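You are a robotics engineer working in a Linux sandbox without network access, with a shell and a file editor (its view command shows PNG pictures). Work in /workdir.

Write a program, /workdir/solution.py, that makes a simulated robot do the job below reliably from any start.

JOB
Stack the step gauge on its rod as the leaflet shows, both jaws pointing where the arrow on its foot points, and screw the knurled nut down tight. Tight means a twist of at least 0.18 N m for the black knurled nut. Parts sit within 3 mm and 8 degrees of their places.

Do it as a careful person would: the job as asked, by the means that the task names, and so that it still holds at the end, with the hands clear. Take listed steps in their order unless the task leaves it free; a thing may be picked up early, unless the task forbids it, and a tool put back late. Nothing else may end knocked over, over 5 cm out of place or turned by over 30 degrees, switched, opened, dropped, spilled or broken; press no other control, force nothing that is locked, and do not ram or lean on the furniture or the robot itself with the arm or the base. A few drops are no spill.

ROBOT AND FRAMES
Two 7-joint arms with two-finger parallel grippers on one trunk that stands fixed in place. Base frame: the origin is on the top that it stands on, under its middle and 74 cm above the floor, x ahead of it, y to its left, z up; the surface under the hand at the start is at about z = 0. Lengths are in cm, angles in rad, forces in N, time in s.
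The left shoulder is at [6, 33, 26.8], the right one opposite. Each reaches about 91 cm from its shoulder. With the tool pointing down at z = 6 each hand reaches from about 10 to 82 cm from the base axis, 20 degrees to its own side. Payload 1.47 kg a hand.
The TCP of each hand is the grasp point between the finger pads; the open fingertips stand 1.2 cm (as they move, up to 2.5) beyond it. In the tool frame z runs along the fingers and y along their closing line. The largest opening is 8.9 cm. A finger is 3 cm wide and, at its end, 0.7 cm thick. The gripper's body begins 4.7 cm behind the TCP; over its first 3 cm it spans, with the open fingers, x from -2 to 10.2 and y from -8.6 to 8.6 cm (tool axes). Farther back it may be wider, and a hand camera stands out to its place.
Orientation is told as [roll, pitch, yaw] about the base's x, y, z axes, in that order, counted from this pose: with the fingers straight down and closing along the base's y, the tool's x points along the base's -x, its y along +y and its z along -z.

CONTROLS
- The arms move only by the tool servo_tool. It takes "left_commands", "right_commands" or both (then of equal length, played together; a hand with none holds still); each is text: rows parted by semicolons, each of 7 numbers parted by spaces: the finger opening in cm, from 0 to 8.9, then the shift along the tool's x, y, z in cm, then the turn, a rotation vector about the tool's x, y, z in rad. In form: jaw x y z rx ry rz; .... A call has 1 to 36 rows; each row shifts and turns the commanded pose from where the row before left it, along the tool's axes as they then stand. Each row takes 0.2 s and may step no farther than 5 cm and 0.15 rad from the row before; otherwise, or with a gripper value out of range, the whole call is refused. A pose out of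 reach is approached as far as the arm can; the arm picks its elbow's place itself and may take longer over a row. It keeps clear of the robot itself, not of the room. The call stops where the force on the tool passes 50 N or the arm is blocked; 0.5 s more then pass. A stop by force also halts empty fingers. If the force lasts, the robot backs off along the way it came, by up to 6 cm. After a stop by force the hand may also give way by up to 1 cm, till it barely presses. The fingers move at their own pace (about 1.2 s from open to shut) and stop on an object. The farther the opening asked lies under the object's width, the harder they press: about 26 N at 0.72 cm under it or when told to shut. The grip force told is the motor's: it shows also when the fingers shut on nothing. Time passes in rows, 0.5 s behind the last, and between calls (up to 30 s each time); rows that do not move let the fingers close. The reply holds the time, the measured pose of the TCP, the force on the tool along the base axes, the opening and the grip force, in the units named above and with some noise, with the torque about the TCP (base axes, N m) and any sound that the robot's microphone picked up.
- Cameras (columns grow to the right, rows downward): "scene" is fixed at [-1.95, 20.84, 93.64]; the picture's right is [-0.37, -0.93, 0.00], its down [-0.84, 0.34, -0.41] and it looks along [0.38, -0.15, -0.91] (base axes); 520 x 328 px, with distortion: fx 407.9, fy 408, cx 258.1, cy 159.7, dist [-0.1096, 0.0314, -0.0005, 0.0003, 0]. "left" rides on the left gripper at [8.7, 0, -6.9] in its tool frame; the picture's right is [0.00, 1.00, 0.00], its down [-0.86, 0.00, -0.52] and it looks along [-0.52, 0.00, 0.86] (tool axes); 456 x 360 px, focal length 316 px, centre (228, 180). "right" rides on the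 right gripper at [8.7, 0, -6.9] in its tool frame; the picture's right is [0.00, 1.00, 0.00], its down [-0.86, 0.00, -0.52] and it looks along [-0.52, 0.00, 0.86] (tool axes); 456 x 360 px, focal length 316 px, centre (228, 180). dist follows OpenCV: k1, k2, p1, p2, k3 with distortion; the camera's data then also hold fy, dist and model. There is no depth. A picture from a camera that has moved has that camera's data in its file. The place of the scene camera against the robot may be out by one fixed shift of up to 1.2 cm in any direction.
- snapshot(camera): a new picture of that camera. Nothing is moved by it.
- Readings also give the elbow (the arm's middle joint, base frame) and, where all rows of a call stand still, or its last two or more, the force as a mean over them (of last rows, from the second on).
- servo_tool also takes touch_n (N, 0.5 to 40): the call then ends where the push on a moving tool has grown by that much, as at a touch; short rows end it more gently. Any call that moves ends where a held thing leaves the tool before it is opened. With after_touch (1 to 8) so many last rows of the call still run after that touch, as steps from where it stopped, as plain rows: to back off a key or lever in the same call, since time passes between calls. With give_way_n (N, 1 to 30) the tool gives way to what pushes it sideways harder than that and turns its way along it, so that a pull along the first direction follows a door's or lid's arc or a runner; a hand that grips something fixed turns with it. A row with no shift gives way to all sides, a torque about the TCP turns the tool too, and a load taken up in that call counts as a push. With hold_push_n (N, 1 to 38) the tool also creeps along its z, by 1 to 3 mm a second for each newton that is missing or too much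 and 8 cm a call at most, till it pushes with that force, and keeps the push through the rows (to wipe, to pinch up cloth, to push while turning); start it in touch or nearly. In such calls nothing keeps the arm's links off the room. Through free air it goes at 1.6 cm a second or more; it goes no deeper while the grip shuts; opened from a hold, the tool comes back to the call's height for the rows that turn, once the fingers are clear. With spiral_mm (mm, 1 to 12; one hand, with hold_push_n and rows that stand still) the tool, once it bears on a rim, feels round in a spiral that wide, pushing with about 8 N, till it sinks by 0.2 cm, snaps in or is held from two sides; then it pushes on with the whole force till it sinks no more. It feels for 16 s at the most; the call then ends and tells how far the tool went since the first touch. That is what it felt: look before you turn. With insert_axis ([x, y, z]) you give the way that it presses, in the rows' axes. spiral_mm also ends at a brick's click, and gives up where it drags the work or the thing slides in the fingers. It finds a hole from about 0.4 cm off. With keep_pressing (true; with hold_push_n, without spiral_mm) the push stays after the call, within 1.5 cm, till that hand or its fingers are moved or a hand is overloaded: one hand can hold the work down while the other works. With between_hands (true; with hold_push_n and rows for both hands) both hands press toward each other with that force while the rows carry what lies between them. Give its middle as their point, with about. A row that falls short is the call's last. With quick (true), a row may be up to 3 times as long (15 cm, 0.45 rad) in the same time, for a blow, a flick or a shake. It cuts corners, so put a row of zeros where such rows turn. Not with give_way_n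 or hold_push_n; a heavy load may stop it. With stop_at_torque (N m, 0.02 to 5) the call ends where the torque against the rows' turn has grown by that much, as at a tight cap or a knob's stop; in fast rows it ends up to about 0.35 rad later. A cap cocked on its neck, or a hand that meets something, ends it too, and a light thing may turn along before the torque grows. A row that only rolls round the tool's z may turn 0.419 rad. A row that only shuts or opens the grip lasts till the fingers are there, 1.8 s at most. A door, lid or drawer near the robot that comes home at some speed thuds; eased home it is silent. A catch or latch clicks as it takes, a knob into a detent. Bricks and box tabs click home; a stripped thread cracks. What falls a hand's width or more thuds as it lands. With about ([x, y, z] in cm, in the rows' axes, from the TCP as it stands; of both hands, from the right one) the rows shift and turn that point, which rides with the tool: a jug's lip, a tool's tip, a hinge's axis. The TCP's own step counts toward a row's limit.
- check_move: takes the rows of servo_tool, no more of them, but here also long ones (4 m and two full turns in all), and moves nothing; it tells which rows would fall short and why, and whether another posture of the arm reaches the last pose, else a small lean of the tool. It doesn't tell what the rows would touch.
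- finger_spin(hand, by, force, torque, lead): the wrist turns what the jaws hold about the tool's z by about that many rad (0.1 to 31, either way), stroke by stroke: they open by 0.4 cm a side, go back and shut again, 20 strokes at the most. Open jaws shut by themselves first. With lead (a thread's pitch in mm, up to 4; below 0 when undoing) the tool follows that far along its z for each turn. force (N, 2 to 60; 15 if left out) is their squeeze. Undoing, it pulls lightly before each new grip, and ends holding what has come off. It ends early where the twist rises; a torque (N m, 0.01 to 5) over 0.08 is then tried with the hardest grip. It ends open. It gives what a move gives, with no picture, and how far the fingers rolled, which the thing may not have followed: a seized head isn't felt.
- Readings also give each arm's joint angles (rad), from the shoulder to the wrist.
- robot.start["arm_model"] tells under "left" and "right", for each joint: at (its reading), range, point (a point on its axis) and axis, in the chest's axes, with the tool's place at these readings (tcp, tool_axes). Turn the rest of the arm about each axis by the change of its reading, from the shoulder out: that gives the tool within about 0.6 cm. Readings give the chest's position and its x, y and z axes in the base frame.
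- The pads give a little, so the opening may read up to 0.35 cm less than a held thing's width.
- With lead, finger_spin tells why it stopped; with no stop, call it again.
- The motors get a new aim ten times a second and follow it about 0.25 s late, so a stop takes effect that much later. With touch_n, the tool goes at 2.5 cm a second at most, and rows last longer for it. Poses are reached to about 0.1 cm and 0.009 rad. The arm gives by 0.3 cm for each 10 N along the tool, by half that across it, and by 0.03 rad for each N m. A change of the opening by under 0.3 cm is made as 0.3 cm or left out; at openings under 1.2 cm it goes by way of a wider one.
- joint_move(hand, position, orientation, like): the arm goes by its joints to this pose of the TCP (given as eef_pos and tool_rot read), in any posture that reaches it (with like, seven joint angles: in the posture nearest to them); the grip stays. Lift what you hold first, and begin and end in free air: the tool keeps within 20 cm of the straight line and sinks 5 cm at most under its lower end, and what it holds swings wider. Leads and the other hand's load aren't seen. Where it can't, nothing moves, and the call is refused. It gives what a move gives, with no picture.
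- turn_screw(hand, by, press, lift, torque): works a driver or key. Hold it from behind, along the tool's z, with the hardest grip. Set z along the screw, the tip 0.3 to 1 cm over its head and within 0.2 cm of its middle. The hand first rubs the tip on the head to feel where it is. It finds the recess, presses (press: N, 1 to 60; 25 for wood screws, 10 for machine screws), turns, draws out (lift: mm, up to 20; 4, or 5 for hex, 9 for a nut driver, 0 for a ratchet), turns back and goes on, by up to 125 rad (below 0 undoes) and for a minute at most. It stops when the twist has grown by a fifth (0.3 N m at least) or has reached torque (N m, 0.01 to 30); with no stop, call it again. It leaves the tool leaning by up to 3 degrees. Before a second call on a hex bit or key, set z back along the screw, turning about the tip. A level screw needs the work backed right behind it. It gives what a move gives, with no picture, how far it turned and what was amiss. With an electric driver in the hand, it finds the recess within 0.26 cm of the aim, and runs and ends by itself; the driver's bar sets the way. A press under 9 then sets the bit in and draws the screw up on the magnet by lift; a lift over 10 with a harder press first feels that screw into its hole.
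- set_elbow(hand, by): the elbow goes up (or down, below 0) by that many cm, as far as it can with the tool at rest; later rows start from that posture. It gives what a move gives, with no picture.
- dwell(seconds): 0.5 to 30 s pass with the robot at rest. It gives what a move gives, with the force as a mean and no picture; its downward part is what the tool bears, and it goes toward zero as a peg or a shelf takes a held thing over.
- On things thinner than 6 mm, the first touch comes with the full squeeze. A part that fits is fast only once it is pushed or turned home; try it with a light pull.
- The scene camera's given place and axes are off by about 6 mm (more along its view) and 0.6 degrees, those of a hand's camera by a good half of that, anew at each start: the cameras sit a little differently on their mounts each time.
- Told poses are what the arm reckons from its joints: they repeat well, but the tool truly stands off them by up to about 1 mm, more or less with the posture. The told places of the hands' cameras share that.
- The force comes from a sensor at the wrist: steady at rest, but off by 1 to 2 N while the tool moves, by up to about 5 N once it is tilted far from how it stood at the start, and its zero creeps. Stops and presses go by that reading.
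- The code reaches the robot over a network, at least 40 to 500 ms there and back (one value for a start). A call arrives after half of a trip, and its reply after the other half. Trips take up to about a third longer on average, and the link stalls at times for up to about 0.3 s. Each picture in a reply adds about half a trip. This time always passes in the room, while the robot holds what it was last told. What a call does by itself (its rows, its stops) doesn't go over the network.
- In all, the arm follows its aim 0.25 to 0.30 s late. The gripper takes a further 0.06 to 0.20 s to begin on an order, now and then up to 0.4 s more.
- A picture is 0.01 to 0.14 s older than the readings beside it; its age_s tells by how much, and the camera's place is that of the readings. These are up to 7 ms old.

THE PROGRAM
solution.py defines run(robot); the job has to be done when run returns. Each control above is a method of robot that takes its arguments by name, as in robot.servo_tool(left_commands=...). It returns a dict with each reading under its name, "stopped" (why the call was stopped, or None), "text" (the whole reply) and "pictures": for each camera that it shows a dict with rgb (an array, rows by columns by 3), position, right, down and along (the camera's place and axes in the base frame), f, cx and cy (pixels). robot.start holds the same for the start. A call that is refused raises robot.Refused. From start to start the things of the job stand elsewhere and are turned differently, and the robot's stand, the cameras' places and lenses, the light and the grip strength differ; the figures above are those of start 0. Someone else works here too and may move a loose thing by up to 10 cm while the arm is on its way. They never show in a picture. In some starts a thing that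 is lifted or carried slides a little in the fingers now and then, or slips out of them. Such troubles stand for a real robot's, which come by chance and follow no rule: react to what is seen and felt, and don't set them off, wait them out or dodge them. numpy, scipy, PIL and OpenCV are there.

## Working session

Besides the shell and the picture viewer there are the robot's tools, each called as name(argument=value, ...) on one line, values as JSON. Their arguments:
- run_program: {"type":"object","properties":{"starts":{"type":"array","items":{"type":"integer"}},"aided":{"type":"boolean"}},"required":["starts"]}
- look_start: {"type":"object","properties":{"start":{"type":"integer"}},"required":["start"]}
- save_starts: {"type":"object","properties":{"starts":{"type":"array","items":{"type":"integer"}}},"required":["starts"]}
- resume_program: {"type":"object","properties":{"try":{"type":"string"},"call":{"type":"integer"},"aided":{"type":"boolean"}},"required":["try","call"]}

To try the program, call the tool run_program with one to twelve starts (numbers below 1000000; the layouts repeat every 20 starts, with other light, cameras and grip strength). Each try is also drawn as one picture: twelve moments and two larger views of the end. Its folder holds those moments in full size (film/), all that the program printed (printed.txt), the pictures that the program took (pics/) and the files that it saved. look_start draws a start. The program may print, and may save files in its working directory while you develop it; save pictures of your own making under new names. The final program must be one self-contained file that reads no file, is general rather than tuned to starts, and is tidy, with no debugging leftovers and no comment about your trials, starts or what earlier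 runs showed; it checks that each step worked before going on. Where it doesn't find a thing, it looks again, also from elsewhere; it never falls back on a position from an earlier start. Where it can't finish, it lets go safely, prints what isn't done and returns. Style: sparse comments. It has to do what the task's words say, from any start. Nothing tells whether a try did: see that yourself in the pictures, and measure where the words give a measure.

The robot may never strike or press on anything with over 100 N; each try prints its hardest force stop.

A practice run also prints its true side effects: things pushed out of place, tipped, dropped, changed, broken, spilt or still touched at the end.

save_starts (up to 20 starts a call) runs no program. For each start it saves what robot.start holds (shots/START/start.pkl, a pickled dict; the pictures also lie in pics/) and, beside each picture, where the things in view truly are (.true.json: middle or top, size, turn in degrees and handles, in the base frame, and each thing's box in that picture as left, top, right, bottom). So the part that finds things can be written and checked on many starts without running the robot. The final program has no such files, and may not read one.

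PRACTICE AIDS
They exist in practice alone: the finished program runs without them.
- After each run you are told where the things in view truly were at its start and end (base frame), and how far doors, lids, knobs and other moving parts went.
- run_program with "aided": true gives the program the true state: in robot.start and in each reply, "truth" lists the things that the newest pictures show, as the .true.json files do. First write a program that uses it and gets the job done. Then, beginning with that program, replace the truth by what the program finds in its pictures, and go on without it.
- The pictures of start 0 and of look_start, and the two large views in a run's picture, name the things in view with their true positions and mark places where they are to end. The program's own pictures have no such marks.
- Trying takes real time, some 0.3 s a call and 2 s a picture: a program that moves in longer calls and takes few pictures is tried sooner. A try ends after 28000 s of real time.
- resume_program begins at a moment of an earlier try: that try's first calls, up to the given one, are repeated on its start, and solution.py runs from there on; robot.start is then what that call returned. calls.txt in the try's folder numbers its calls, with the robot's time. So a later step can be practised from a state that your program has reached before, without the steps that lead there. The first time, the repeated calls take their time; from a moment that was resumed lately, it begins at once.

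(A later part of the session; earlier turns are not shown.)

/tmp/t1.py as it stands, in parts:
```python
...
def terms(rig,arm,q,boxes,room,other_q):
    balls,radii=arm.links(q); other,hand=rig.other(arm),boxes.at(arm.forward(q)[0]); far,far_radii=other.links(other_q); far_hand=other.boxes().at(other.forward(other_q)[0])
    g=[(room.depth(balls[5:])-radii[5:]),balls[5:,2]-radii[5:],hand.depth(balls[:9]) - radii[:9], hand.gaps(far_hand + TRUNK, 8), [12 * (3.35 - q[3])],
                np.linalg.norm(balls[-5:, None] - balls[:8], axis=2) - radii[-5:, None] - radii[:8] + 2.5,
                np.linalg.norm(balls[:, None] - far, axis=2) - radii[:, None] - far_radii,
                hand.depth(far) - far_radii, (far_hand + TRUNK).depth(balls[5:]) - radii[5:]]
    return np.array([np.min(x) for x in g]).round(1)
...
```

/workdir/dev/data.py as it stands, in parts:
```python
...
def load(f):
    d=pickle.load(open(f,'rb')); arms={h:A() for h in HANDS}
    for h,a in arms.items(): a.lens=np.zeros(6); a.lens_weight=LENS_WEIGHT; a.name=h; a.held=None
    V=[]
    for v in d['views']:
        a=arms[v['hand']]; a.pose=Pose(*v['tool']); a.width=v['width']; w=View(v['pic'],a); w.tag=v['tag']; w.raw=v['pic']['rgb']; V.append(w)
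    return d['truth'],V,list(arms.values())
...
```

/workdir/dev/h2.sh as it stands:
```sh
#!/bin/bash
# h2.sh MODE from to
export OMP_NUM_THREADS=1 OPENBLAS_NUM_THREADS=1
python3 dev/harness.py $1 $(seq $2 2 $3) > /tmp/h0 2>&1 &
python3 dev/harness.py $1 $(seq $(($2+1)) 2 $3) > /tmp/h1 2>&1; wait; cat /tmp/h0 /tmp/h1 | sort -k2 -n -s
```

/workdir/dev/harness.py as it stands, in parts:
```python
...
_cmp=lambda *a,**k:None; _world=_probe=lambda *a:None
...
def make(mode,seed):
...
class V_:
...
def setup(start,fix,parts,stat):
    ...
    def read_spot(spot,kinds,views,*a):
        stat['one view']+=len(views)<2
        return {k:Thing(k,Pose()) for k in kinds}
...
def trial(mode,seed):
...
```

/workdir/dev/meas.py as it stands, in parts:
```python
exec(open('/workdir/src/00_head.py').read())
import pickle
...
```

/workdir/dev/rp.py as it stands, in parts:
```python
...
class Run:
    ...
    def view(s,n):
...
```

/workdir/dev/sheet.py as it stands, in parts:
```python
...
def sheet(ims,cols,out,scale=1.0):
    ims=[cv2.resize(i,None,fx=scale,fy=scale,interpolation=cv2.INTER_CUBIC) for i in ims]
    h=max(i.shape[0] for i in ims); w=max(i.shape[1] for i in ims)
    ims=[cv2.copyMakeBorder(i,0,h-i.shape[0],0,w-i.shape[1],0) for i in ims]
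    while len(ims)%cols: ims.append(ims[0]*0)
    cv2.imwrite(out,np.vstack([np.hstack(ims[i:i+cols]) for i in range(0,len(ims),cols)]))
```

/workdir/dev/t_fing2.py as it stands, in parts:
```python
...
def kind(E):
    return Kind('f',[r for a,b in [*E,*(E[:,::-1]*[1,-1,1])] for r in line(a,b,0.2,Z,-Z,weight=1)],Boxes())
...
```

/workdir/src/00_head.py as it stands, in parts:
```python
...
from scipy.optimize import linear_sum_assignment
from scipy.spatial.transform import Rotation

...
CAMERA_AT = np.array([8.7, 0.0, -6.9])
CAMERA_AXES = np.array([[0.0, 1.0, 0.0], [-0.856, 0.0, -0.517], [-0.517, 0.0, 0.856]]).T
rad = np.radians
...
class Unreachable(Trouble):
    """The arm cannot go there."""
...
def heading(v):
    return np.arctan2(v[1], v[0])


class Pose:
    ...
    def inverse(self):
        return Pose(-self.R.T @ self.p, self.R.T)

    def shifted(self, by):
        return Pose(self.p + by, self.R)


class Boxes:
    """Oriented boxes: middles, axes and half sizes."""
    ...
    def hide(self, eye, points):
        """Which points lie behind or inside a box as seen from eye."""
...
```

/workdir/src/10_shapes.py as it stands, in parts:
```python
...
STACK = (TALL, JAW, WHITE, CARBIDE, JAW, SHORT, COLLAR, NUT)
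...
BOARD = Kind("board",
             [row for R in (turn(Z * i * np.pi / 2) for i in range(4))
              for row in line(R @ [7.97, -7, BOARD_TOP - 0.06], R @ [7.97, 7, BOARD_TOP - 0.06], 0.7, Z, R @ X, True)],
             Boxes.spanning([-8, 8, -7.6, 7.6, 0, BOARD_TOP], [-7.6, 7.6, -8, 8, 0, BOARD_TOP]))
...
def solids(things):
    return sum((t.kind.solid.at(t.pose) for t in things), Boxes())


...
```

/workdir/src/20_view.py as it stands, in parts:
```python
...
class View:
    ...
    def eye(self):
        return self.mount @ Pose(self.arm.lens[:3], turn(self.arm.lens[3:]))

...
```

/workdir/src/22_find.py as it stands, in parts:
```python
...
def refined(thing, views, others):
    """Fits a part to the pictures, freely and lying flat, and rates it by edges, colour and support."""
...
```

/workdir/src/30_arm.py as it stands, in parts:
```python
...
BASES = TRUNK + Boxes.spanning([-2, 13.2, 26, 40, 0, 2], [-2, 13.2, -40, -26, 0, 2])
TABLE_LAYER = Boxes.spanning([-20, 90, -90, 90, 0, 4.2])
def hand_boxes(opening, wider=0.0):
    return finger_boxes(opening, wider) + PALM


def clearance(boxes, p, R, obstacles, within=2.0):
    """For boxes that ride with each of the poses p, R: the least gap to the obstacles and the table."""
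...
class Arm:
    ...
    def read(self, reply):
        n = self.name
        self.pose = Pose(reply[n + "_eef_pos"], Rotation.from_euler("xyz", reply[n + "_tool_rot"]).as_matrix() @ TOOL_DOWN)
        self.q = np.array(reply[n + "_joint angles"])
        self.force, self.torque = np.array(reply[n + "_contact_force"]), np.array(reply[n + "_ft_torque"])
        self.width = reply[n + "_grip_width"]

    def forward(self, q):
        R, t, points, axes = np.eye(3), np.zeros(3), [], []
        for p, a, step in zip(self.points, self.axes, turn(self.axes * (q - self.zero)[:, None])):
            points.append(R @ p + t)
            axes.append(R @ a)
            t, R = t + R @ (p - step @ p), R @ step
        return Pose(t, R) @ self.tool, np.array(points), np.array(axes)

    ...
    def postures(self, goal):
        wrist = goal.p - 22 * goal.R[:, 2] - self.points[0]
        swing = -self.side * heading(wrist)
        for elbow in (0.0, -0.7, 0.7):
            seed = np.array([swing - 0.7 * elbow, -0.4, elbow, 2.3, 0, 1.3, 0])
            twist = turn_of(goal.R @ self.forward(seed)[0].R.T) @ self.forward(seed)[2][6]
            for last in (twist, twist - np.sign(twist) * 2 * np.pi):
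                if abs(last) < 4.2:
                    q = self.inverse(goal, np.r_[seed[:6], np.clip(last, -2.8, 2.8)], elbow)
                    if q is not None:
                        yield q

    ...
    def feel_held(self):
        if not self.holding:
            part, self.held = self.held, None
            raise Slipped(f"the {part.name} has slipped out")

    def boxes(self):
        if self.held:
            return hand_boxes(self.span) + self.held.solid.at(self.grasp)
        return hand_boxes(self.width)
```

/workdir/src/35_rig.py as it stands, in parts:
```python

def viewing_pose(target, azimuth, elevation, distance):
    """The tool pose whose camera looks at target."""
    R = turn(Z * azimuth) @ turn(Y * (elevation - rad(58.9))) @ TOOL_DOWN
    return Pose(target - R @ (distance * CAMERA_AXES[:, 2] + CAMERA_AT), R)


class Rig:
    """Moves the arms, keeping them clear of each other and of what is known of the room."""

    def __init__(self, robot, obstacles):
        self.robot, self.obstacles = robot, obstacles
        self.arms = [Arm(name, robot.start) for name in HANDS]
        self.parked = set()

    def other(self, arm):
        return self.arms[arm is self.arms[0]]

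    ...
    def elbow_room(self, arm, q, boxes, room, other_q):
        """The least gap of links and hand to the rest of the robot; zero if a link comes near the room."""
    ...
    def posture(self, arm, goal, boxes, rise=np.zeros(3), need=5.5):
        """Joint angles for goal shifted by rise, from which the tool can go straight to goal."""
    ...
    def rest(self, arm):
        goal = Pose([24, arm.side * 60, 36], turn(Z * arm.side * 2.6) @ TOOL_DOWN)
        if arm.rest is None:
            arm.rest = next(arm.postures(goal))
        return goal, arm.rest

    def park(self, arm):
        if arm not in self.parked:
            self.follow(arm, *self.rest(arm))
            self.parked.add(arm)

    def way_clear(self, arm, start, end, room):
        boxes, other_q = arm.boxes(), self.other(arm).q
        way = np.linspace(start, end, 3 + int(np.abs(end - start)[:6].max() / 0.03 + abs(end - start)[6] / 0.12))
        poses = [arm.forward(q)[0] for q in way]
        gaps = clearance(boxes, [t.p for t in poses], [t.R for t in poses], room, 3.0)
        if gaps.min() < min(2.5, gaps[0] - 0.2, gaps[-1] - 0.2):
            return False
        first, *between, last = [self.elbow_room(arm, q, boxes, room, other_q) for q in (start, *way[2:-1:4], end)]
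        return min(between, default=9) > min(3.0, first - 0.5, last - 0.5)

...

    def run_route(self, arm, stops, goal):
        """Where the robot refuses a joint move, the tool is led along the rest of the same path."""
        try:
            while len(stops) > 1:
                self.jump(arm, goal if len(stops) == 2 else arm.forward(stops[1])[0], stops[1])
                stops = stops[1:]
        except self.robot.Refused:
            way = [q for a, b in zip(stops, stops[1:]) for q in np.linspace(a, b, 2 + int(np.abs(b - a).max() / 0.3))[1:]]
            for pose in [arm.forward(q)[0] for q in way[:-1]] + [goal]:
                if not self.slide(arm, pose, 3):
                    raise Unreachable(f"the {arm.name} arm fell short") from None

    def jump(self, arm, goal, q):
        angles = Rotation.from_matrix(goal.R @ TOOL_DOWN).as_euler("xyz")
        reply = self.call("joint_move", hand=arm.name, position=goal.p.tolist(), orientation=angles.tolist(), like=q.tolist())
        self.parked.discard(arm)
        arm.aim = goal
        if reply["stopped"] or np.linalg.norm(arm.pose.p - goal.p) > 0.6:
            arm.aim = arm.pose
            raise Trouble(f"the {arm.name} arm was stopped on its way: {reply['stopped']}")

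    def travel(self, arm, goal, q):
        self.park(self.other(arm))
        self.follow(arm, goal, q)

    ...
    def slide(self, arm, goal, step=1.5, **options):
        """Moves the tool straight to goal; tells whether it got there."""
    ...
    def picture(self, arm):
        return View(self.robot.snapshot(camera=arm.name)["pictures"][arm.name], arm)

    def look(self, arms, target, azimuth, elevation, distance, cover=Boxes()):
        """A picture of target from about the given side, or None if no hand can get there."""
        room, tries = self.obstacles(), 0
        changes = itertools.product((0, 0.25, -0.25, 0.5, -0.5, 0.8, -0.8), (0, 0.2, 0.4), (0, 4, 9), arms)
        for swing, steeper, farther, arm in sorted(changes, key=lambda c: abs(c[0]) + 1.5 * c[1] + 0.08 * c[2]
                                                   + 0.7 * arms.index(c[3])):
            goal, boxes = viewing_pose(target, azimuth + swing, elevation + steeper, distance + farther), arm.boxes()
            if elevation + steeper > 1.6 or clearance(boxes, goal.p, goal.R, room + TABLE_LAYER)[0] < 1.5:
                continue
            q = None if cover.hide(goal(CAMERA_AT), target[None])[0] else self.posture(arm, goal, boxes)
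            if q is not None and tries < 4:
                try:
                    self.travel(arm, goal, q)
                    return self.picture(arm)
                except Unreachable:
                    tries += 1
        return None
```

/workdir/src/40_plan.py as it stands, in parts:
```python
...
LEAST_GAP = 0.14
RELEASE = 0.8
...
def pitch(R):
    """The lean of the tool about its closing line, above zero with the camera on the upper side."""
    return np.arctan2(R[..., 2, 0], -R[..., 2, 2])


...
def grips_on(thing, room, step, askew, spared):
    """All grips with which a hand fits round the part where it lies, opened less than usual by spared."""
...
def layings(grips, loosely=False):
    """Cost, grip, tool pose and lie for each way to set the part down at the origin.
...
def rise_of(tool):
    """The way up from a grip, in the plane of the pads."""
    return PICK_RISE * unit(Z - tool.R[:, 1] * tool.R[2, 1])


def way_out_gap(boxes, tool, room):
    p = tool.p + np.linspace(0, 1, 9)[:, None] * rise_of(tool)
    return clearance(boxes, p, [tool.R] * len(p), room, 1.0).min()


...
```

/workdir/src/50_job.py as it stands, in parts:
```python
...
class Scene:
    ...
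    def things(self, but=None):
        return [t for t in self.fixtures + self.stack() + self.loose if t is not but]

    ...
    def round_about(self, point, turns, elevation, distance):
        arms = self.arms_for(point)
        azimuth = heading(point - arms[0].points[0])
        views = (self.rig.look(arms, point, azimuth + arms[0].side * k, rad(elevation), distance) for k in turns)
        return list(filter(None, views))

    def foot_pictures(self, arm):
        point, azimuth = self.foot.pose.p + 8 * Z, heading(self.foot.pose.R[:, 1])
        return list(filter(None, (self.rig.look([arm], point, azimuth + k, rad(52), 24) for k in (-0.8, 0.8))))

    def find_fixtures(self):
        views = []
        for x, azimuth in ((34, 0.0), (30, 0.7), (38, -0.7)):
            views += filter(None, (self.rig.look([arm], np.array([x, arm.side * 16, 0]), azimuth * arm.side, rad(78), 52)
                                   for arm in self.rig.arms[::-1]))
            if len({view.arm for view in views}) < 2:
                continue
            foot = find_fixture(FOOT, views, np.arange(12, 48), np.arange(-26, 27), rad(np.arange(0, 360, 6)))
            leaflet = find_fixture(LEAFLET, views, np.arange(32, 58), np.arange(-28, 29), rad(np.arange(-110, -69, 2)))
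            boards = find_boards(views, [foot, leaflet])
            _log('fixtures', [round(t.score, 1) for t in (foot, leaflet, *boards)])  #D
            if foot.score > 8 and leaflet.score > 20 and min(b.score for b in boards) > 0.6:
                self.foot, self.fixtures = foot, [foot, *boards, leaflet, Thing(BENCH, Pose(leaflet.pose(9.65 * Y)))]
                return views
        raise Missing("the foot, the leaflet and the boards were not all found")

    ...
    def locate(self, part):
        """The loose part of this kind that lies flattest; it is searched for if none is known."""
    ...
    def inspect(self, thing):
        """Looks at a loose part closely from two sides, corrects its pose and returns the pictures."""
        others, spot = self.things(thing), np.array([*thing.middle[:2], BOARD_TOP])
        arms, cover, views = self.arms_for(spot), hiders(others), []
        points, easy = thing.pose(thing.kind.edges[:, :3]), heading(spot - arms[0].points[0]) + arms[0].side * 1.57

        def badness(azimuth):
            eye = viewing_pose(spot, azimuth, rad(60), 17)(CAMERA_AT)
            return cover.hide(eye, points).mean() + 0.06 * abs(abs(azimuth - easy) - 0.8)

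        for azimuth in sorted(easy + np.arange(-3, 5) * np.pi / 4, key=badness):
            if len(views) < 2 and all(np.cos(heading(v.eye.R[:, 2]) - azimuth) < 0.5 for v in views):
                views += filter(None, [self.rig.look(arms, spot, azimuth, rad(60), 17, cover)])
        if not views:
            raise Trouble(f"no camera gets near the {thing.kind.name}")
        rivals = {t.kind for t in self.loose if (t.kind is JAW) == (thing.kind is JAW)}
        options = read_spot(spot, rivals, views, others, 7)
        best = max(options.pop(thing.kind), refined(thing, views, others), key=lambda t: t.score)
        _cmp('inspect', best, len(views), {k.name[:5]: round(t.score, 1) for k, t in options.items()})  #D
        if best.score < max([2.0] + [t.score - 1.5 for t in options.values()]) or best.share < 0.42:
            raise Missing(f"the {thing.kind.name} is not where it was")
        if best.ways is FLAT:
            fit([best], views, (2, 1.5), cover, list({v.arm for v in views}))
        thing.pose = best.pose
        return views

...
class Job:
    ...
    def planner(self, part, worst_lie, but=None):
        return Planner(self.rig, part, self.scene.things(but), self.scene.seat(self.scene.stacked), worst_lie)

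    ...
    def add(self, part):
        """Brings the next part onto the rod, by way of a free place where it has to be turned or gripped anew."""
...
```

View /workdir/runs/014_start206/film.png

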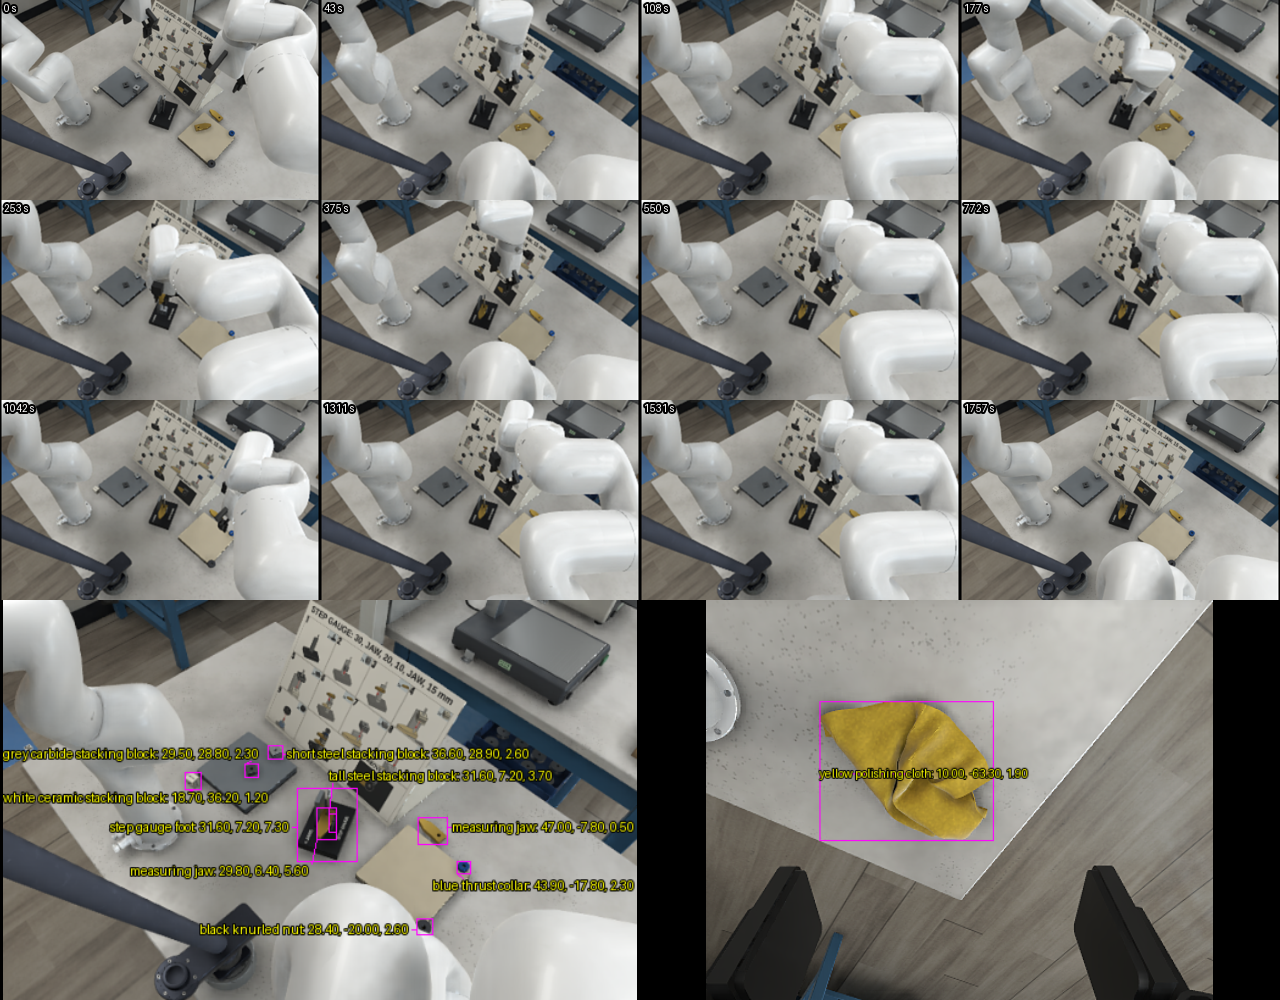

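```bash
cd /workdir && export OMP_NUM_THREADS=1 OPENBLAS_NUM_THREADS=1 && cat > /tmp/t2.py <<'E'
import sys; A=sys.argv[1:]; sys.argv=['x']
exec(open('/tmp/t1.py').read())
fo=Rig.follow; N=[0]; seen=set()
def follow(s,arm,goal,q):
    try: fo(s,arm,goal,q)
    except Unreachable:
        key=(tuple(arm.q.round(1)),)
        if key in seen: raise
        seen.add(key)
        room=s.obstacles(); print('U',arm.name,arm.pose.p.round(0),arm.q,'->',goal.p.round(0),q,'held' if arm.held else '', 'other parked' if s.other(arm) in s.parked else s.other(arm).q)
        def above(j,h):
            pose=arm.forward(j)[0]; r=arm.inverse(pose.shifted(Z*max(0,h-pose.p[2])),j,margin=0); return j if r is None else r
        a,b=above(arm.q,29),above(q,29); way=[*np.linspace(arm.q,a,4),*np.linspace(a,b,20),*np.linspace(b,q,4)]
        T=np.array([np.r_[terms(s,arm,x,arm.boxes(),room,s.other(arm).q),clearance(arm.boxes(),arm.forward(x)[0].p,arm.forward(x)[0].R,room,5)] for x in way])
        print('    min',T.min(0),'at',T.argmin(0)[T.min(0)<3])
        N[0]+=1
        if N[0]>=4: raise RuntimeError
        raise
Rig.follow=follow
print('room table hand-col hand-trunk q4 wrist-col arm-arm hand-far arm-trunk clear')
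for s in A: N[0]=0; trial('given',int(s))
E
python3 /tmp/t2.py 1 7 8 14 15 12 | cut -c1-250
```

```text
room table hand-col hand-trunk q4 wrist-col arm-arm hand-far arm-trunk clear
U right [28. 32.  9.] [ 1.25  0.91 -0.    1.06 -0.02  1.18  2.1 ] -> [ 24. -60.  36.] [-0.98 -0.51 -0.    2.14  0.    1.51 -1.52]  other parked
    min [-3.1  20.3  20.7   8.   14.5  28.9   7.7   9.5   5.6  -9.43] at [12 12]
U right [ 24. -60.  36.] [-0.98 -0.51 -0.    2.14  0.    1.51 -1.52] -> [25. 37. 10.] [ 1.02  0.75  0.25  1.61  1.7   0.47 -2.25]  other parked
    min [ 2.9  14.2  22.2   8.   14.5  28.9  13.    7.1   8.1  -1.95] at [14 14]
given 1 21s {'way': 2097, 'jumps': 155, 'carry': 368, 't follow': 2, 'no look': 3, 'unreach': 15} U U U U U U U U U U U U |30R20. |jawR-0. |20R60 U |20L60. |10L0. |jawR-0. U |15R-0 U |15R0. |colR14 L60 |colR-0. |nutR40 L40 |nutR-10 L60 |nutR-0. ok
U right [24. 32. 17.] [ 0.99  0.87  0.59  1.04 -0.46  1.34  0.94] -> [ 24. -60.  36.] [-0.98 -0.51  0.    2.14 -0.    1.51 -1.52]  [-0.98 -0.51 -0.    2.14 -0.    1.51 -1.52]
    min [-1.3 20.3 20.7  8.  14.5 29.   7.1  5.9  9.3 -6.8] at [13 13]
U right [21. 30. 11.] [1.28 0.63 0.03 1.54 0.16 0.87 2.1 ] -> [ 48. -23.   9.] [0.17 0.15 0.01 2.28 0.21 0.81 0.92] held other parked
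    min [ 3.9  20.3  31.3   8.   12.8  26.6   5.3   3.9   4.4   2.14] at [25]
U right [ 48. -22.   9.] [ 0.25  0.09  0.    2.37 -0.    0.68  1.14] -> [ 48. -23.   9.] [ 0.24  0.08 -0.    2.38  0.02  0.67 -0.55]  other parked
    min [ 6.7  20.3  28.5   8.   11.7  25.2  41.5  52.3  22.4   1.49] at [12]
given 7 37s {'way': 3159, 'jumps': 193, 'carry': 798, 't follow': 3, 'no look': 3, 'unreach': 18} U |30L20. U |jawL10 U |jawL-10 U |jawL-0 U |jawL0 U |jawL20 U |jawL-20 U |jawR20 L20 |jawR-0. |20L20 U |20L20 U |20L-20 U |20L-20 U |20L30 U |20L30 U |2
given 8 150s {'way': 4034, 'jumps': 222, 'carry': 504, 't follow': 5, 'no look': 32, 'unreach': 58, 'troubles': 4} |30L20. |jawL0 U |jawL-0 U |jawR10 L10 |jawR0. |20L0. |10L-10. |jawR34 L40 |jawR0. |15L40 L-30 |15L-0. |colR0. U U U U U U U U U U U U 
U left [ 28. -16.  21.] [ 1.13  0.31 -0.    1.67  0.06  1.27  0.45] -> [24. 60. 36.] [-0.98 -0.51  0.    2.14 -0.    1.51 -1.52]  other parked
    min [ 2.6  20.3  20.7   8.   14.5  28.9  15.2  12.7   8.6  -1.64] at [12 12]
U left [ 24. -28.  17.] [ 0.87  0.68  0.61  1.37 -0.41  1.21  1.2 ] -> [ 20. -27.  11.] [ 1.27  0.67  0.02  1.43  0.15  1.14 -2.19]  other parked
    min [15.2 20.3 37.   8.  23.  37.1  5.8  1.   4.8  5. ] at [25]
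U left [ 20. -27.  11.] [1.27 0.67 0.02 1.43 0.15 1.14 0.95] -> [44. 22.  9.] [0.27 0.1  0.   2.32 0.   0.89 0.  ] held other parked
    min [ 4.1  20.3  29.    8.   12.3  26.3   5.8   4.3   4.8   0.58] at [25]
U left [44. 23.  9.] [ 0.27 -0.03 -0.    2.5   0.02  0.68 -2.38] -> [43. 23.  9.] [ 0.27 -0.05 -0.    2.53  0.02  0.64 -0.55]  other parked
    min [ 8.4  20.3  24.2   8.    9.8  21.8  41.3  46.8  22.3   1.77] at [26]
given 14 29s {'way': 535, 'jumps': 33, 'carry': 139, 't follow': 2, 'no look': 8, 'unreach': 28} U U U U U U U U U U U U U U U U U U U U U U U U |30L20. |jawL10 U |jawL-10 L-10 U L0 U L-20 U L10 FAIL  [(array([ 33.3, -23.9,   0.9]), 31), (array([45.4
U left [39. 12.  9.] [ 0.56 -0.06 -0.    2.54  0.02  0.65 -0.81] -> [40. 12.  9.] [ 0.5   0.23 -0.    2.14  0.11  1.1   0.22]  other parked
    min [ 4.7  20.3  25.8   8.    9.7  21.6  36.6  40.5  19.7   1.38] at [26]
U left [38. 13. 10.] [ 1.12 -0.25 -0.66  2.78 -1.42  0.27 -1.57] -> [50. 18.  9.] [ 0.08  0.38  0.06  1.98  0.45  1.14 -2.43] held other parked
    min [ 0.3  19.9  18.5   8.    6.9  13.   34.8  36.3  20.1   1.32] at [25 25]
given 15 9s {'way': 2364, 'jumps': 151, 'carry': 465, 't follow': 2, 'unreach': 12} |30L20. |jawL-0 U |jawL-0 U |jawL-0 U |jawR20 L20 |jawR-0. U |20L20. |10L-0. |jawR0. |15L-20 U |15L-10 U |15L-20 U |15R-20 U |15R-10 U |15L-10 U |15R-20 U |15L-30 L30
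U left [ 25. -25.   9.] [ 0.97  0.64  0.37  1.58 -0.27  0.99  2.62] -> [24. 60. 36.] [-0.98 -0.51 -0.    2.14  0.    1.51 -1.52]  other parked
    min [ 6.4  20.3  20.7   8.   14.5  28.9   8.9   8.    8.6   0.12] at [13]
given 12 6s {'way': 2123, 'jumps': 141, 'carry': 342, 't follow': 1, 'unreach': 4} |30L20. U U U |jawL0. |20L20. |10L54. |jawR-0. |15L60. |colL10 U |colR-0 L60 |colR-0. |nutR0. ok
```

```bash
cd /workdir && export OMP_NUM_THREADS=1 OPENBLAS_NUM_THREADS=1 && python3 - <<'E'
import json,glob,collections
D=collections.defaultdict(set)
for f in glob.glob('shots/*/pics/*.true.json'):
    for t in json.load(open(f))['things']:
        if not any(w in t['name'] for w in('block','jaw','collar','nut','foot','leaflet')): D[t['name']].add((int(f.split('/')[1]),tuple(round(x) for x in t.get('centre',t.get('top',[]))),tuple(round(x) for x in t.get('size',[]))))
for k,v in D.items(): print(k,len(v),sorted(v)[:20] if 'board' not in k and 'plate' not in k else '')
E
cat > /tmp/t3.py <<'E'
import sys; sys.argv=['x']
exec(open('/tmp/t1.py').read())
start,fix,parts=make('given',0); job=setup(start,fix,parts,collections.Counter()); rig=job.rig; arm=rig.arms[0]; rng=np.random.default_rng(0); D=[]
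t0=time.time()
for i in range(1500):
    goal=viewing_pose(np.array([rng.uniform(10,55),rng.uniform(-40,60),1.8]),rng.uniform(0,7),rng.uniform(.6,1.5),rng.uniform(17,35))
    if clearance(arm.boxes(),goal.p,goal.R,TABLE_LAYER)[0]<1.5: continue
    r=max([rig.elbow_room(arm,q,arm.boxes(),Boxes(),rig.rest(rig.other(arm))[1]) for q in arm.postures(goal)],default=-9)
    D.append((np.linalg.norm(goal.p-22*goal.R[:,2]-arm.points[1]),r))
D=np.array(D); print(arm.points[:2],(time.time()-t0)/len(D))
for a in range(8,84,4):
    m=(D[:,0]>=a)&(D[:,0]<a+4); print(a,m.sum(),[(D[m,1]>k).sum() for k in(-9,2,3.5,5.5)])
E
python3 /tmp/t3.py
```

```text
grey step gauge board 20 
beige step gauge board 20 
lot scanner power button 2 [(14, (78, -32, 15), ()), (18, (88, -12, 15), ())]
[[ 5.99 33.02 26.8 ]
 [ 5.99 33.02 26.8 ]] 0.030246492385864257
8 16 [np.int64(0), np.int64(0), np.int64(0), np.int64(0)]
12 40 [np.int64(4), np.int64(0), np.int64(0), np.int64(0)]
16 48 [np.int64(29), np.int64(3), np.int64(0), np.int64(0)]
20 69 [np.int64(68), np.int64(44), np.int64(32), np.int64(1)]
24 80 [np.int64(80), np.int64(69), np.int64(65), np.int64(36)]
28 113 [np.int64(113), np.int64(109), np.int64(106), np.int64(97)]
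32 120 [np.int64(120), np.int64(108), np.int64(103), np.int64(101)]
36 110 [np.int64(110), np.int64(98), np.int64(97), np.int64(91)]
40 121 [np.int64(121), np.int64(117), np.int64(112), np.int64(109)]
44 116 [np.int64(112), np.int64(104), np.int64(104), np.int64(101)]
48 103 [np.int64(102), np.int64(93), np.int64(92), np.int64(85)]
52 100 [np.int64(100), np.int64(90), np.int64(87), np.int64(85)]
56 83 [np.int64(83), np.int64(66), np.int64(62), np.int64(62)]
60 77 [np.int64(76), np.int64(63), np.int64(60), np.int64(54)]
64 75 [np.int64(75), np.int64(60), np.int64(59), np.int64(55)]
68 66 [np.int64(57), np.int64(44), np.int64(43), np.int64(41)]
72 53 [np.int64(1), np.int64(1), np.int64(1), np.int64(1)]
76 50 [np.int64(0), np.int64(0), np.int64(0), np.int64(0)]
80 30 [np.int64(0), np.int64(0), np.int64(0), np.int64(0)]
```

```bash
cd /workdir && cp -r src dev/src_014 && python3 - <<'E'
p='src/35_rig.py'; s=open(p).read()
a=s.index('    def way_clear'); b=s.index('    def run_route')
s=s[:a]+'''    def risk(self, arm, start, end, room):
        """What it costs that the joints' way from start to end comes near things; infinite if too near."""
        boxes, other_q = arm.boxes(), self.other(arm).q
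        way = np.linspace(start, end, 3 + int(np.abs(end - start)[:6].max() / 0.03 + abs(end - start)[6] / 0.12))
        poses = [arm.forward(q)[0] for q in way]
        gaps = clearance(boxes, [t.p for t in poses], [t.R for t in poses], room, 3.0)
        ends = gaps[[0, -1]].min()
        if gaps.min() < min(1.5, ends - 0.2):
            return np.inf
        first, *between, last = [self.elbow_room(arm, q, boxes, room, other_q) for q in (start, *way[2:-1:4], end)]
        least = min(first, last, *between)
        if least < min(2.5, first - 0.5, last - 0.5):
            return np.inf
        return 1.5 * (ends - gaps.min()) + 0.5 * (min(first, last, 5.0) - min(least, 5.0))

    def waypoints(self, arm, end):
        """Postures above where the arm is, above where it goes, and drawn in toward its shoulder."""
        stops = []
        for q, height in itertools.product((arm.q, end), (CRUISE - 3, CRUISE + 1, 29, 37)):
            pose = arm.forward(q)[0]
            if pose.p[2] < height - 1:
                stops.append(arm.inverse(pose.shifted(Z * (height - pose.p[2])), q, margin=0))
        ends = [(-arm.side * heading(arm.forward(q)[1][5] - arm.points[0]), q[6]) for q in (arm.q, end)]
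        for share, roll in itertools.product((0, 0.35, 0.65, 1), (ends[0][1], ends[1][1])):
            swing = (1 - share) * ends[0][0] + share * ends[1][0]
            stops += [np.array([swing, lift, 0, bend, 0, np.pi + lift - bend, roll]) for lift, bend in DRAWN_IN]
        return [q for q in stops if q is not None]

    def follow(self, arm, goal, q):
        """Goes by the joints to goal, on the cheapest free way through the waypoints. A long way keeps high."""
        room, stops = self.obstacles(), np.array([arm.q, q, *self.waypoints(arm, q)])
        p = np.array([arm.forward(stop)[0].p for stop in stops])
        apart, turned = np.linalg.norm((p[:, None] - p)[..., :2], axis=2), np.abs(stops[:, None] - stops)
        cost = 0.6 + np.linalg.norm(turned * [1, 1, 0.6, 1, 0.4, 0.6, 0.15], axis=2)
        low, far = np.minimum(p[:, None, 2], p[:, 2]), (apart > 14) | (turned[..., :6].max(2) > 0.8) & (apart > 1)
        cost += 3 * (far & (low < CRUISE))
        cost[far & (low < CRUISE - 4)], checked = np.inf, set()
        while len(checked) < 120:
            total, before = csgraph.dijkstra(cost, indices=1, return_predecessors=True)
            if np.isinf(total[0]):
                break
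            route = [0]
            while route[-1] != 1:
                route.append(before[route[-1]])
            way = next((way for way in zip(route, route[1:]) if way not in checked), None)
            if way is None:
                legs = [stop for a, b in zip(route, route[1:]) for stop in arm.legs(stops[a], stops[b])]
                return self.run_route(arm, [arm.q] + legs, goal)
            checked |= {way, way[::-1]}
            cost[way] = cost[way[::-1]] = cost[way] + self.risk(arm, *stops[list(way)], room)
        raise Unreachable(f"no free way for the {arm.name} arm")

'''+s[b:]
s=s.replace('''class Rig:
''','''def viewpoints(arms, target, azimuth, elevation, distance, swings=(0, 0.25, -0.25, 0.5, -0.5, 0.8, -0.8)):
    """Cost, arm and tool pose for the wanted look at target and for others like it."""
    changes = itertools.product(swings, (0, 0.2, 0.4, -0.25, -0.45), (0, 4, 9, 15), enumerate(arms))
    return [(abs(swing) + 1.5 * abs(steeper) + 0.08 * farther + 1.2 * rank, arm,
             viewing_pose(target, azimuth + swing, elevation + steeper, distance + farther))
            for swing, steeper, farther, (rank, arm) in changes if elevation + steeper < 1.6]


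class Rig:
''')
s=s.replace('''
def viewing_pose''','''
CRUISE = 22.0
DRAWN_IN = ((-0.5, 2.14), (-0.5, 1.7))


def viewing_pose''')
a=s.index('    def look(')
s=s[:a]+'''    def look(self, options):
        """A picture from the cheapest viewpoint that a hand can get to, or None."""
        room, tries = self.obstacles() + TABLE_LAYER, 0
        for _, arm, goal in sorted(options, key=lambda option: option[0]):
            boxes = arm.boxes()
            q = self.posture(arm, goal, boxes, need=4.5) if clearance(boxes, goal.p, goal.R, room)[0] > 1.5 else None
            if q is not None and tries < 4:
                try:
                    self.travel(arm, goal, q)
                    return self.picture(arm)
                except Unreachable:
                    tries += 1
        return None
'''
s=s.replace('''            self.follow(arm, *self.rest(arm))''','''            self.follow(arm, *self.rest(arm))''')
s=s.replace('''        if reply["stopped"] or np.linalg.norm(arm.pose.p - goal.p) > 0.6:
            arm.aim = arm.pose
''','''        if reply["stopped"] or np.linalg.norm(arm.pose.p - goal.p) > 0.6:
            arm.aim = arm.pose
            if arm.held:
                arm.feel_held()
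''')
s=s.replace('''                if not self.slide(arm, pose, 3):
''','''                if not self.slide(arm, pose, 3):
                    if arm.held:
                        arm.feel_held()
''')
open(p,'w').write(s)

p='src/00_head.py'; s=open(p).read()
s=s.replace("from scipy.spatial","from scipy.sparse import csgraph\nfrom scipy.spatial")
open(p,'w').write(s)

p='src/30_arm.py'; s=open(p).read()
s=s.replace("for elbow in (0.0, -0.7, 0.7):","for elbow in (0.0, -0.7, 0.7) if 18 < np.linalg.norm(wrist) < 73 else ():")
open(p,'w').write(s)

p='src/50_job.py'; s=open(p).read()
s=s.replace("views = (self.rig.look(arms, point, azimuth + arms[0].side * k, rad(elevation), distance) for k in turns)","views = (self.rig.look(viewpoints(arms, point, azimuth + arms[0].side * k, rad(elevation), distance)) for k in turns)")
s=s.replace("(self.rig.look([arm], point, azimuth + k, rad(52), 24) for k in (-0.8, 0.8))","(self.rig.look(viewpoints([arm], point, azimuth + k, rad(52), 24)) for k in (-0.8, 0.8))")
s=s.replace('''            views += filter(None, (self.rig.look([arm], np.array([x, arm.side * 16, 0]), azimuth * arm.side, rad(78), 52)
                                   for arm in self.rig.arms[::-1]))
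''','''            for arm in self.rig.arms[::-1]:
                options = viewpoints([arm], np.array([x, arm.side * 16, 0]), azimuth * arm.side, rad(78), 52)
                views += filter(None, [self.rig.look(options)])
''')
a=s.index("        points, easy = thing.pose("); b=s.index("        if not views:\n")
s=s[:a]+'''        points, easy = thing.pose(thing.kind.edges[::3, :3]), heading(spot - arms[0].points[0]) + arms[0].side * 1.57
        options = [(cost + 6 * cover.hide(goal(CAMERA_AT), points).mean() + 0.4 * abs(abs(swing) - 0.8), arm, goal)
                   for swing in np.arange(-7, 9) * np.pi / 8
                   for cost, arm, goal in viewpoints(arms, spot, easy + swing, rad(60), 17, [0])]
        while len(views) < 2 and (view := self.rig.look(options)):
            views.append(view)
            angles = [np.arccos(min(1.0, view.eye.R[:, 2] @ goal.R @ CAMERA_AXES[:, 2])) for _, _, goal in options]
            options = [(cost + 4 * max(0.0, 0.7 - angle), *rest) for (cost, *rest), angle in zip(options, angles) if angle > 0.35]
'''+s[b:]
s=s.replace('''        options = read_spot(spot, rivals, views, others, 7)
        best = max(options.pop(thing.kind), refined(thing, views, others), key=lambda t: t.score)
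        _cmp('inspect', best, len(views), {k.name[:5]: round(t.score, 1) for k, t in options.items()})  #D
        if best.score < max([2.0] + [t.score - 1.5 for t in options.values()]) or best.share < 0.42:''','''        readings = read_spot(spot, rivals, views, others, 7)
        best = max(readings.pop(thing.kind), refined(thing, views, others), key=lambda t: t.score)
        _cmp('inspect', best, len(views), {k.name[:5]: round(t.score, 1) for k, t in readings.items()})  #D
        if best.score < max([2.0] + [t.score - 1.5 for t in readings.values()]) or best.share < 0.42:''')
open(p,'w').write(s)
E
cat > /tmp/t4.py <<'E'
import sys; sys.argv=['x']
exec(open('/tmp/t1.py').read())
start,fix,parts=make('given',0); job=setup(start,fix,parts,collections.Counter()); rig=job.rig
for arm in rig.arms:
  for sw in(0,.7):
    for l,b in DRAWN_IN:
        t,p,a=arm.forward(np.array([sw,l,0,b,0,np.pi+l-b,0])); print(arm.name,t.p,t.R[:,2],-arm.side*heading(p[5]-p[0]))
E
python3 /tmp/t4.py
```

```text
left [56.14 33.02 53.45] [ 0.84 -0.   -0.54] -1.1937828525310255e-05
left [50.55 33.02 67.73] [ 0.84 -0.   -0.54] -7.14716797531296e-05
left [44.35  0.72 53.45] [ 0.64 -0.54 -0.54] 0.6999880621714748
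left [40.07  4.32 67.73] [ 0.64 -0.54 -0.54] 0.6999285283202468
right [ 56.13 -33.    53.46] [ 0.84 -0.   -0.54] 8.812250745918963e-05
right [ 50.54 -33.    67.74] [ 0.84 -0.   -0.54] 8.654610303248117e-05
right [44.35 -0.69 53.46] [ 0.64  0.54 -0.54] 0.7000881225074593
right [40.08 -4.29 67.74] [ 0.64  0.54 -0.54] 0.7000865461030328
```

```bash
cd /workdir && export OMP_NUM_THREADS=1 OPENBLAS_NUM_THREADS=1 && sed -i 's/np.pi + lift - bend/np.pi - lift - bend/; s/^DRAWN_IN = .*/DRAWN_IN = ((-0.4, 2.5), (-0.5, 2.05))/' src/35_rig.py && sed -i 's/np.pi+l-b/np.pi-l-b/' /tmp/t4.py && python3 /tmp/t4.py | head -2 && time dev/h2.sh given 0 17
```

```text
left [40.5  33.02 20.55] [-0.  0. -1.] 7.6086615338990406e-06
left [38.24 33.02 38.82] [-0.  0. -1.] -1.96311642183153e-05
given 0 6s {'way': 1931, 'jumps': 119, 'carry': 376, 't follow': 2} |30L60. ![(slide short)] |jawR-0. |20L20. |10L-0. |jawR0 L0 |jawR0. |15L-0. |colR0. |nutR0. ok
given 1 12s {'way': 2369, 'jumps': 151, 'carry': 349, 't follow': 2} |30R20. |jawR-0. |20R60. |10L0. |jawR-0. |15R-0. |colR14 L60 |colR-0. |nutR40 L40 |nutR-10 L60 |nutR-0. ok
given 2 10s {'way': 2497, 'jumps': 136, 'carry': 308, 't follow': 2} |30L20. |jawR0. |20R60. |10L49. |jawR0. |15L-0. |colR0. |nutL-10 L60 |nutR20. ok
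given 3 7s {'way': 1990, 'jumps': 114, 'carry': 275, 't follow': 1} |30R60. |jawR-0. |20L20. |10L10. |jawR49 L0 |jawR-0. |15L0. |colL-0. |nutR0. ok
given 4 10s {'way': 2149, 'jumps': 133, 'carry': 418, 't follow': 2} |30L-30 L60 |30L20. |jawR-0. |20L19. |10L0. |jawR4. |15R-10. |colR-0 L60 |colR-0. |nutR0. ok
given 5 8s {'way': 2538, 'jumps': 139, 'carry': 332, 't follow': 2} |30L20. |jawL-0. |20L20. |10L0. |jawR-0. |15L-0. |colL0 L60 |colL-0. |nutR0. ok
given 6 19s {'way': 2782, 'jumps': 169, 'carry': 171, 't follow': 3, 'troubles': 4} |30L20. |jawR0. |20L60. |10L10. ![no grip on the jaw was found] ![no grip on the jaw was found] ![no grip on the jaw was found] ![no grip on the jaw was found] FAIL stuck [(array([47. , -9.7,  0.5]), 0)]
given 7 16s {'way': 2610, 'jumps': 149, 'carry': 713, 't follow': 3, 'unreach': 1} |30L20. |jawL10 L10 |jawL-0 U |jawL-0. |20L20. |10L30 L-30 |10L0. |jawR0 L30 |jawR-0. |15R50 L50 |15R-0. |colR-0. |nutR0. ok
given 8 14s {'way': 2302, 'jumps': 138, 'carry': 492, 't follow': 2} |30L20. |jawL0. |20L0. |10L-10. |jawR34 L40 |jawR0. |15L40 L-30 |15L-0. |colR0. |nutR27 L60 |nutR0. ok
given 9 8s {'way': 2127, 'jumps': 140, 'carry': 450, 't follow': 2} |30L-30 L60 |30L20. |jawR0. |20L20. |10L10. |jawR-0. |15L0. |colR-0 L60 |colR-0. |nutR-0 L0 |nutR-10 L60 |nutR-0. ok
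given 10 10s {'way': 2491, 'jumps': 160, 'carry': 493, 't follow': 2} |30L20. |jawR0. |20L60. |10L60 L0 |10L0. |jawR14 L-10 |jawR-0. |15L50 L-20 |15L-0. |colR-0. |nutL0 L0 |nutR-10 L60 |nutR0. ok
given 11 12s {'way': 2261, 'jumps': 135, 'carry': 450, 't follow': 2} |30L60. |jawR-0. |20L59. |10L10. |jawL0. |15R-0. |colR-0. |nutR29 L60 |nutR0. ok
given 12 7s {'way': 2160, 'jumps': 127, 'carry': 348, 't follow': 2} |30L20. |jawL0. |20L20. |10L54. |jawR-0. |15L60. |colL10 L60 |colL-0. |nutR0. ok
given 13 5s {'way': 1572, 'jumps': 100, 'carry': 209, 't follow': 1} |30L20. |jawR-0. |20L20. |10L0. |jawR7. |15L-0. |colR0. |nutR0. ok
given 14 29s {'way': 3186, 'jumps': 168, 'carry': 534, 't follow': 4, 'unreach': 2} |30L20. |jawL10 L10 |jawL0. |20L60. |10L-0. |jawL31. |15L50 L-10 |15L0. |colL-10 U |colL-10. U. |nutR30. ok
given 15 9s {'way': 2257, 'jumps': 137, 'carry': 513, 't follow': 3} |30L20. |jawL-0 L0 |jawL-0. |20L20. |10L-0. |jawR0. |15L-20 L60 |15L-0. |colR0. |nutR-0. ok
given 16 8s {'way': 2348, 'jumps': 137, 'carry': 418, 't follow': 2} |30L20. |jawR-0. |20R60. |10L0. |jawR0. |15L60. |colR0. |nutR0 L60 |nutR-10 L60 |nutR0. ok
given 17 6s {'way': 2303, 'jumps': 138, 'carry': 494, 't follow': 2} |30L50 L-30 |30L20. |jawR-0. |20L60. |10L10 L60 |10L-0. |jawR0. |15L60. |colR0. |nutR0. ok
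real	1m52.443s
user	3m13.908s
sys	0m1.720s
```

```bash
cd /workdir && export OMP_NUM_THREADS=1 OPENBLAS_NUM_THREADS=1 && cat > dev/top.py <<'E'
def top(things,centre,half,sc=None,extra=()):
    sc=300/half; im=np.full((600,600,3),255,np.uint8); S=np.array(list(itertools.product((-1,1),repeat=3)))
    for B,col in [(solids([t]),(200,200,200) if t.kind is BOARD else (0,0,0) if isinstance(t.kind,Part) else (255,120,0)) for t in things]+[(BASES,(0,160,0))]+[(b,(0,0,255)) for b in extra]:
        for c,R,h in zip(B.c,B.R,B.half):
            P=(c+S*h@R.T)[:,:2]-centre[:2]; cv2.polylines(im,[cv2.convexHull(np.int32(300-P[:,::-1]*sc))],True,col,1)
    return im
E
cat > /tmp/t5.py <<'E'
import sys; A=sys.argv[1:]; sys.argv=['x']
exec(open('/tmp/t1.py').read()); exec(open('dev/top.py').read())
ims=[]
for a in A:
    mode,seed=a.split(':'); job=trial(mode,int(seed)); sc=job.scene; part=STACK[sc.stacked]; t=sc.locate(part); ims.append(top(sc.things(),t.middle,20))
    pl=job.planner(part,2,t); print('pose',t.pose.p,t.pose.R[2],'gap',solids([t]).gaps(pl.room).min())
    for step, askew, spared in ((0.3, False, 0), (0.1, False, 0), (0.1, True, 0), (0.1, False, 0.35), (0.1, True, 0.35)):
        g=grips_on(t,pl.room,step,askew,spared)
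        if g is None or not len(g.p): print('none'); continue
        ok=collections.Counter()
        for i in np.argsort(g.cost)[::max(1,len(g.p)//40)]:
            pick=t.pose@Pose(g.p[i],g.R[i]); ok['n']+=1
            ok['out']+=way_out_gap(hand_boxes(g.span[i],RELEASE),pick,pl.room)>LEAST_GAP
            for arm in job.rig.arms: ok[arm.name]+=job.rig.posture(arm,pick,hand_boxes(g.span[i],1.5),rise_of(pick),2.0) is not None
        print(len(g.p),np.unique(g.width),np.unique(np.degrees(pitch(t.pose.R@g.R)).round()),'layings',len(layings(g,askew)),dict(ok))
sheet(ims,3,'v/a.png',1)
E
python3 /tmp/t5.py given:6
```

```text
given 6 20s {'way': 2782, 'jumps': 169, 'carry': 171, 't follow': 3, 'troubles': 4} |30L20. |jawR0. |20L60. |10L10. ![no grip on the jaw was found] ![no grip on the jaw was found] ![no grip on the jaw was found] ![no grip on the jaw was found] FAIL stuck [(array([47. , -9.7,  0.5]), 0)]
pose [47.03 -9.73  0.5 ] [-0.  0.  1.] gap 1.55776345890271
2 [6.4] [-20.  20.] layings 15 {'n': 2, 'out': np.int64(0), 'left': 0, 'right': 2}
6 [6.4] [-20.  20.] layings 45 {'n': 6, 'out': np.int64(0), 'left': 0, 'right': 6}
6 [6.4] [-20.  20.] layings 60 {'n': 6, 'out': np.int64(0), 'left': 0, 'right': 6}
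none
none
```

View /workdir/v/a.png

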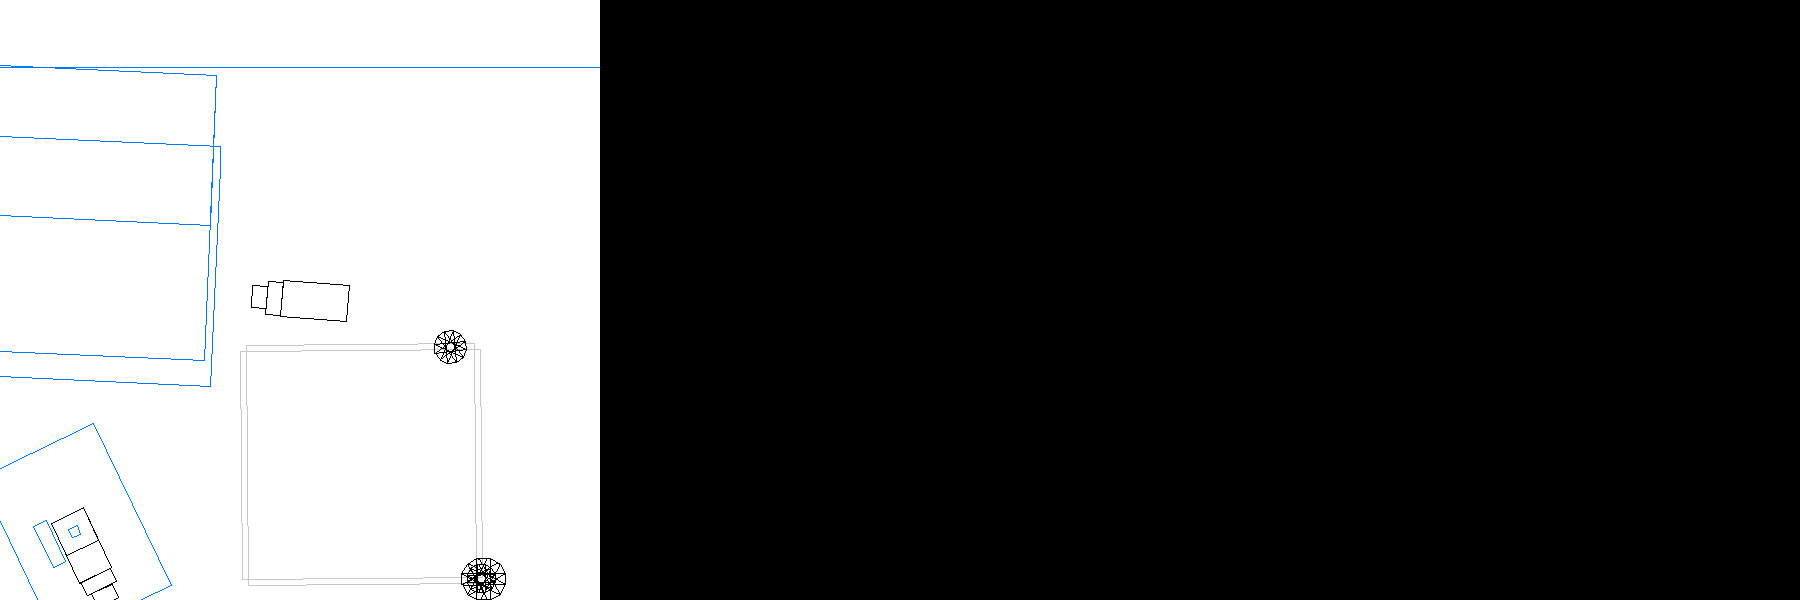

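```bash
cd /workdir && ls runs | head -12; cat dev/exp1.py dev/exp2.py | cut -c1-260; for d in runs/00[1-4]*; do echo $d $(ls $d/pics | grep -c png); done
```

```text
002_start0
003_start20
004_start40
005_start101
005_start102
006_start103
006_start104
006_start105
006_start106
006_start107
006_start108
006_start109
def run(robot):
    robot=Spy(robot); rig=Rig(robot,lambda:Boxes.spanning([12,70,-24,48,0,15],[46,80,-14,50,0,27])); arm=rig.arms[1]
    for a in rig.arms: rig.slide(a,Pose([*a.pose.p[:2],38],a.pose.R),3)
    rig.park(rig.arms[0]); rig.grip(arm,2.4)
    for th,roll in ((0,0),(15,0),(30,0),(45,0),(60,0),(-15,0),(-30,0),(0,20),(0,40)):
        R=turn(Z*np.pi/2*(1 if th<0 else -1))@TOOL_DOWN@turn(Y*rad(th))@turn(X*rad(roll))
        R=turn(Z*np.pi)@R if th else R
        for yaw in (0,np.pi,1.57,-1.57):
            g=Pose([36,-50,7],turn(Z*yaw)@R); q=rig.posture(arm,g,arm.boxes())
            if q is not None and clearance(arm.boxes(),g.p,g.R,rig.obstacles())[0]>1: break
        rig.follow(arm,g,q)
        low=7-clearance(arm.boxes(),g.p,g.R,Boxes(),9)[0]
        rig.slide(arm,Pose([36,-50,low+.5],g.R),1.0,touch_n=3)
        rig.slide(arm,Pose([36,-50,low-.7],g.R),.04,touch_n=2)
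        f0=arm.force; r=rig.call('dwell',seconds=.5)
        print(th,roll,'model gap at touch %.2f'%clearance(arm.boxes(),arm.pose.p,arm.pose.R,Boxes(),9)[0],'z %.2f'%arm.pose.p[2],f0,arm.force,arm.torque,arm.width)
        rig.slide(arm,g)
def _trials(job,arm,tool_at,depth):
    rig=job.rig
    if job.done>1: return
    zero=rig.press(arm,arm.aim)
    for k,(r,a) in enumerate(((.15,0),(.2,2),(.3,4))):
        off=r*np.array([np.cos(a),np.sin(a),0]); _log('TRIAL own',off)
        rig.slide(arm,tool_at(depth+.6).shifted(off),.5)
        h,sh=job.feel_down(arm,tool_at,zero,depth+.15,depth-.5,off); _log('RESULT own',r,'%.2f'%(h-depth),sh)
        rig.slide(arm,tool_at(depth+.6).shifted(sh),.3)
    rig.slide(arm,tool_at(depth+.6),.5)
runs/002_start0 18
runs/003_start20 19
runs/004_start40 5
```

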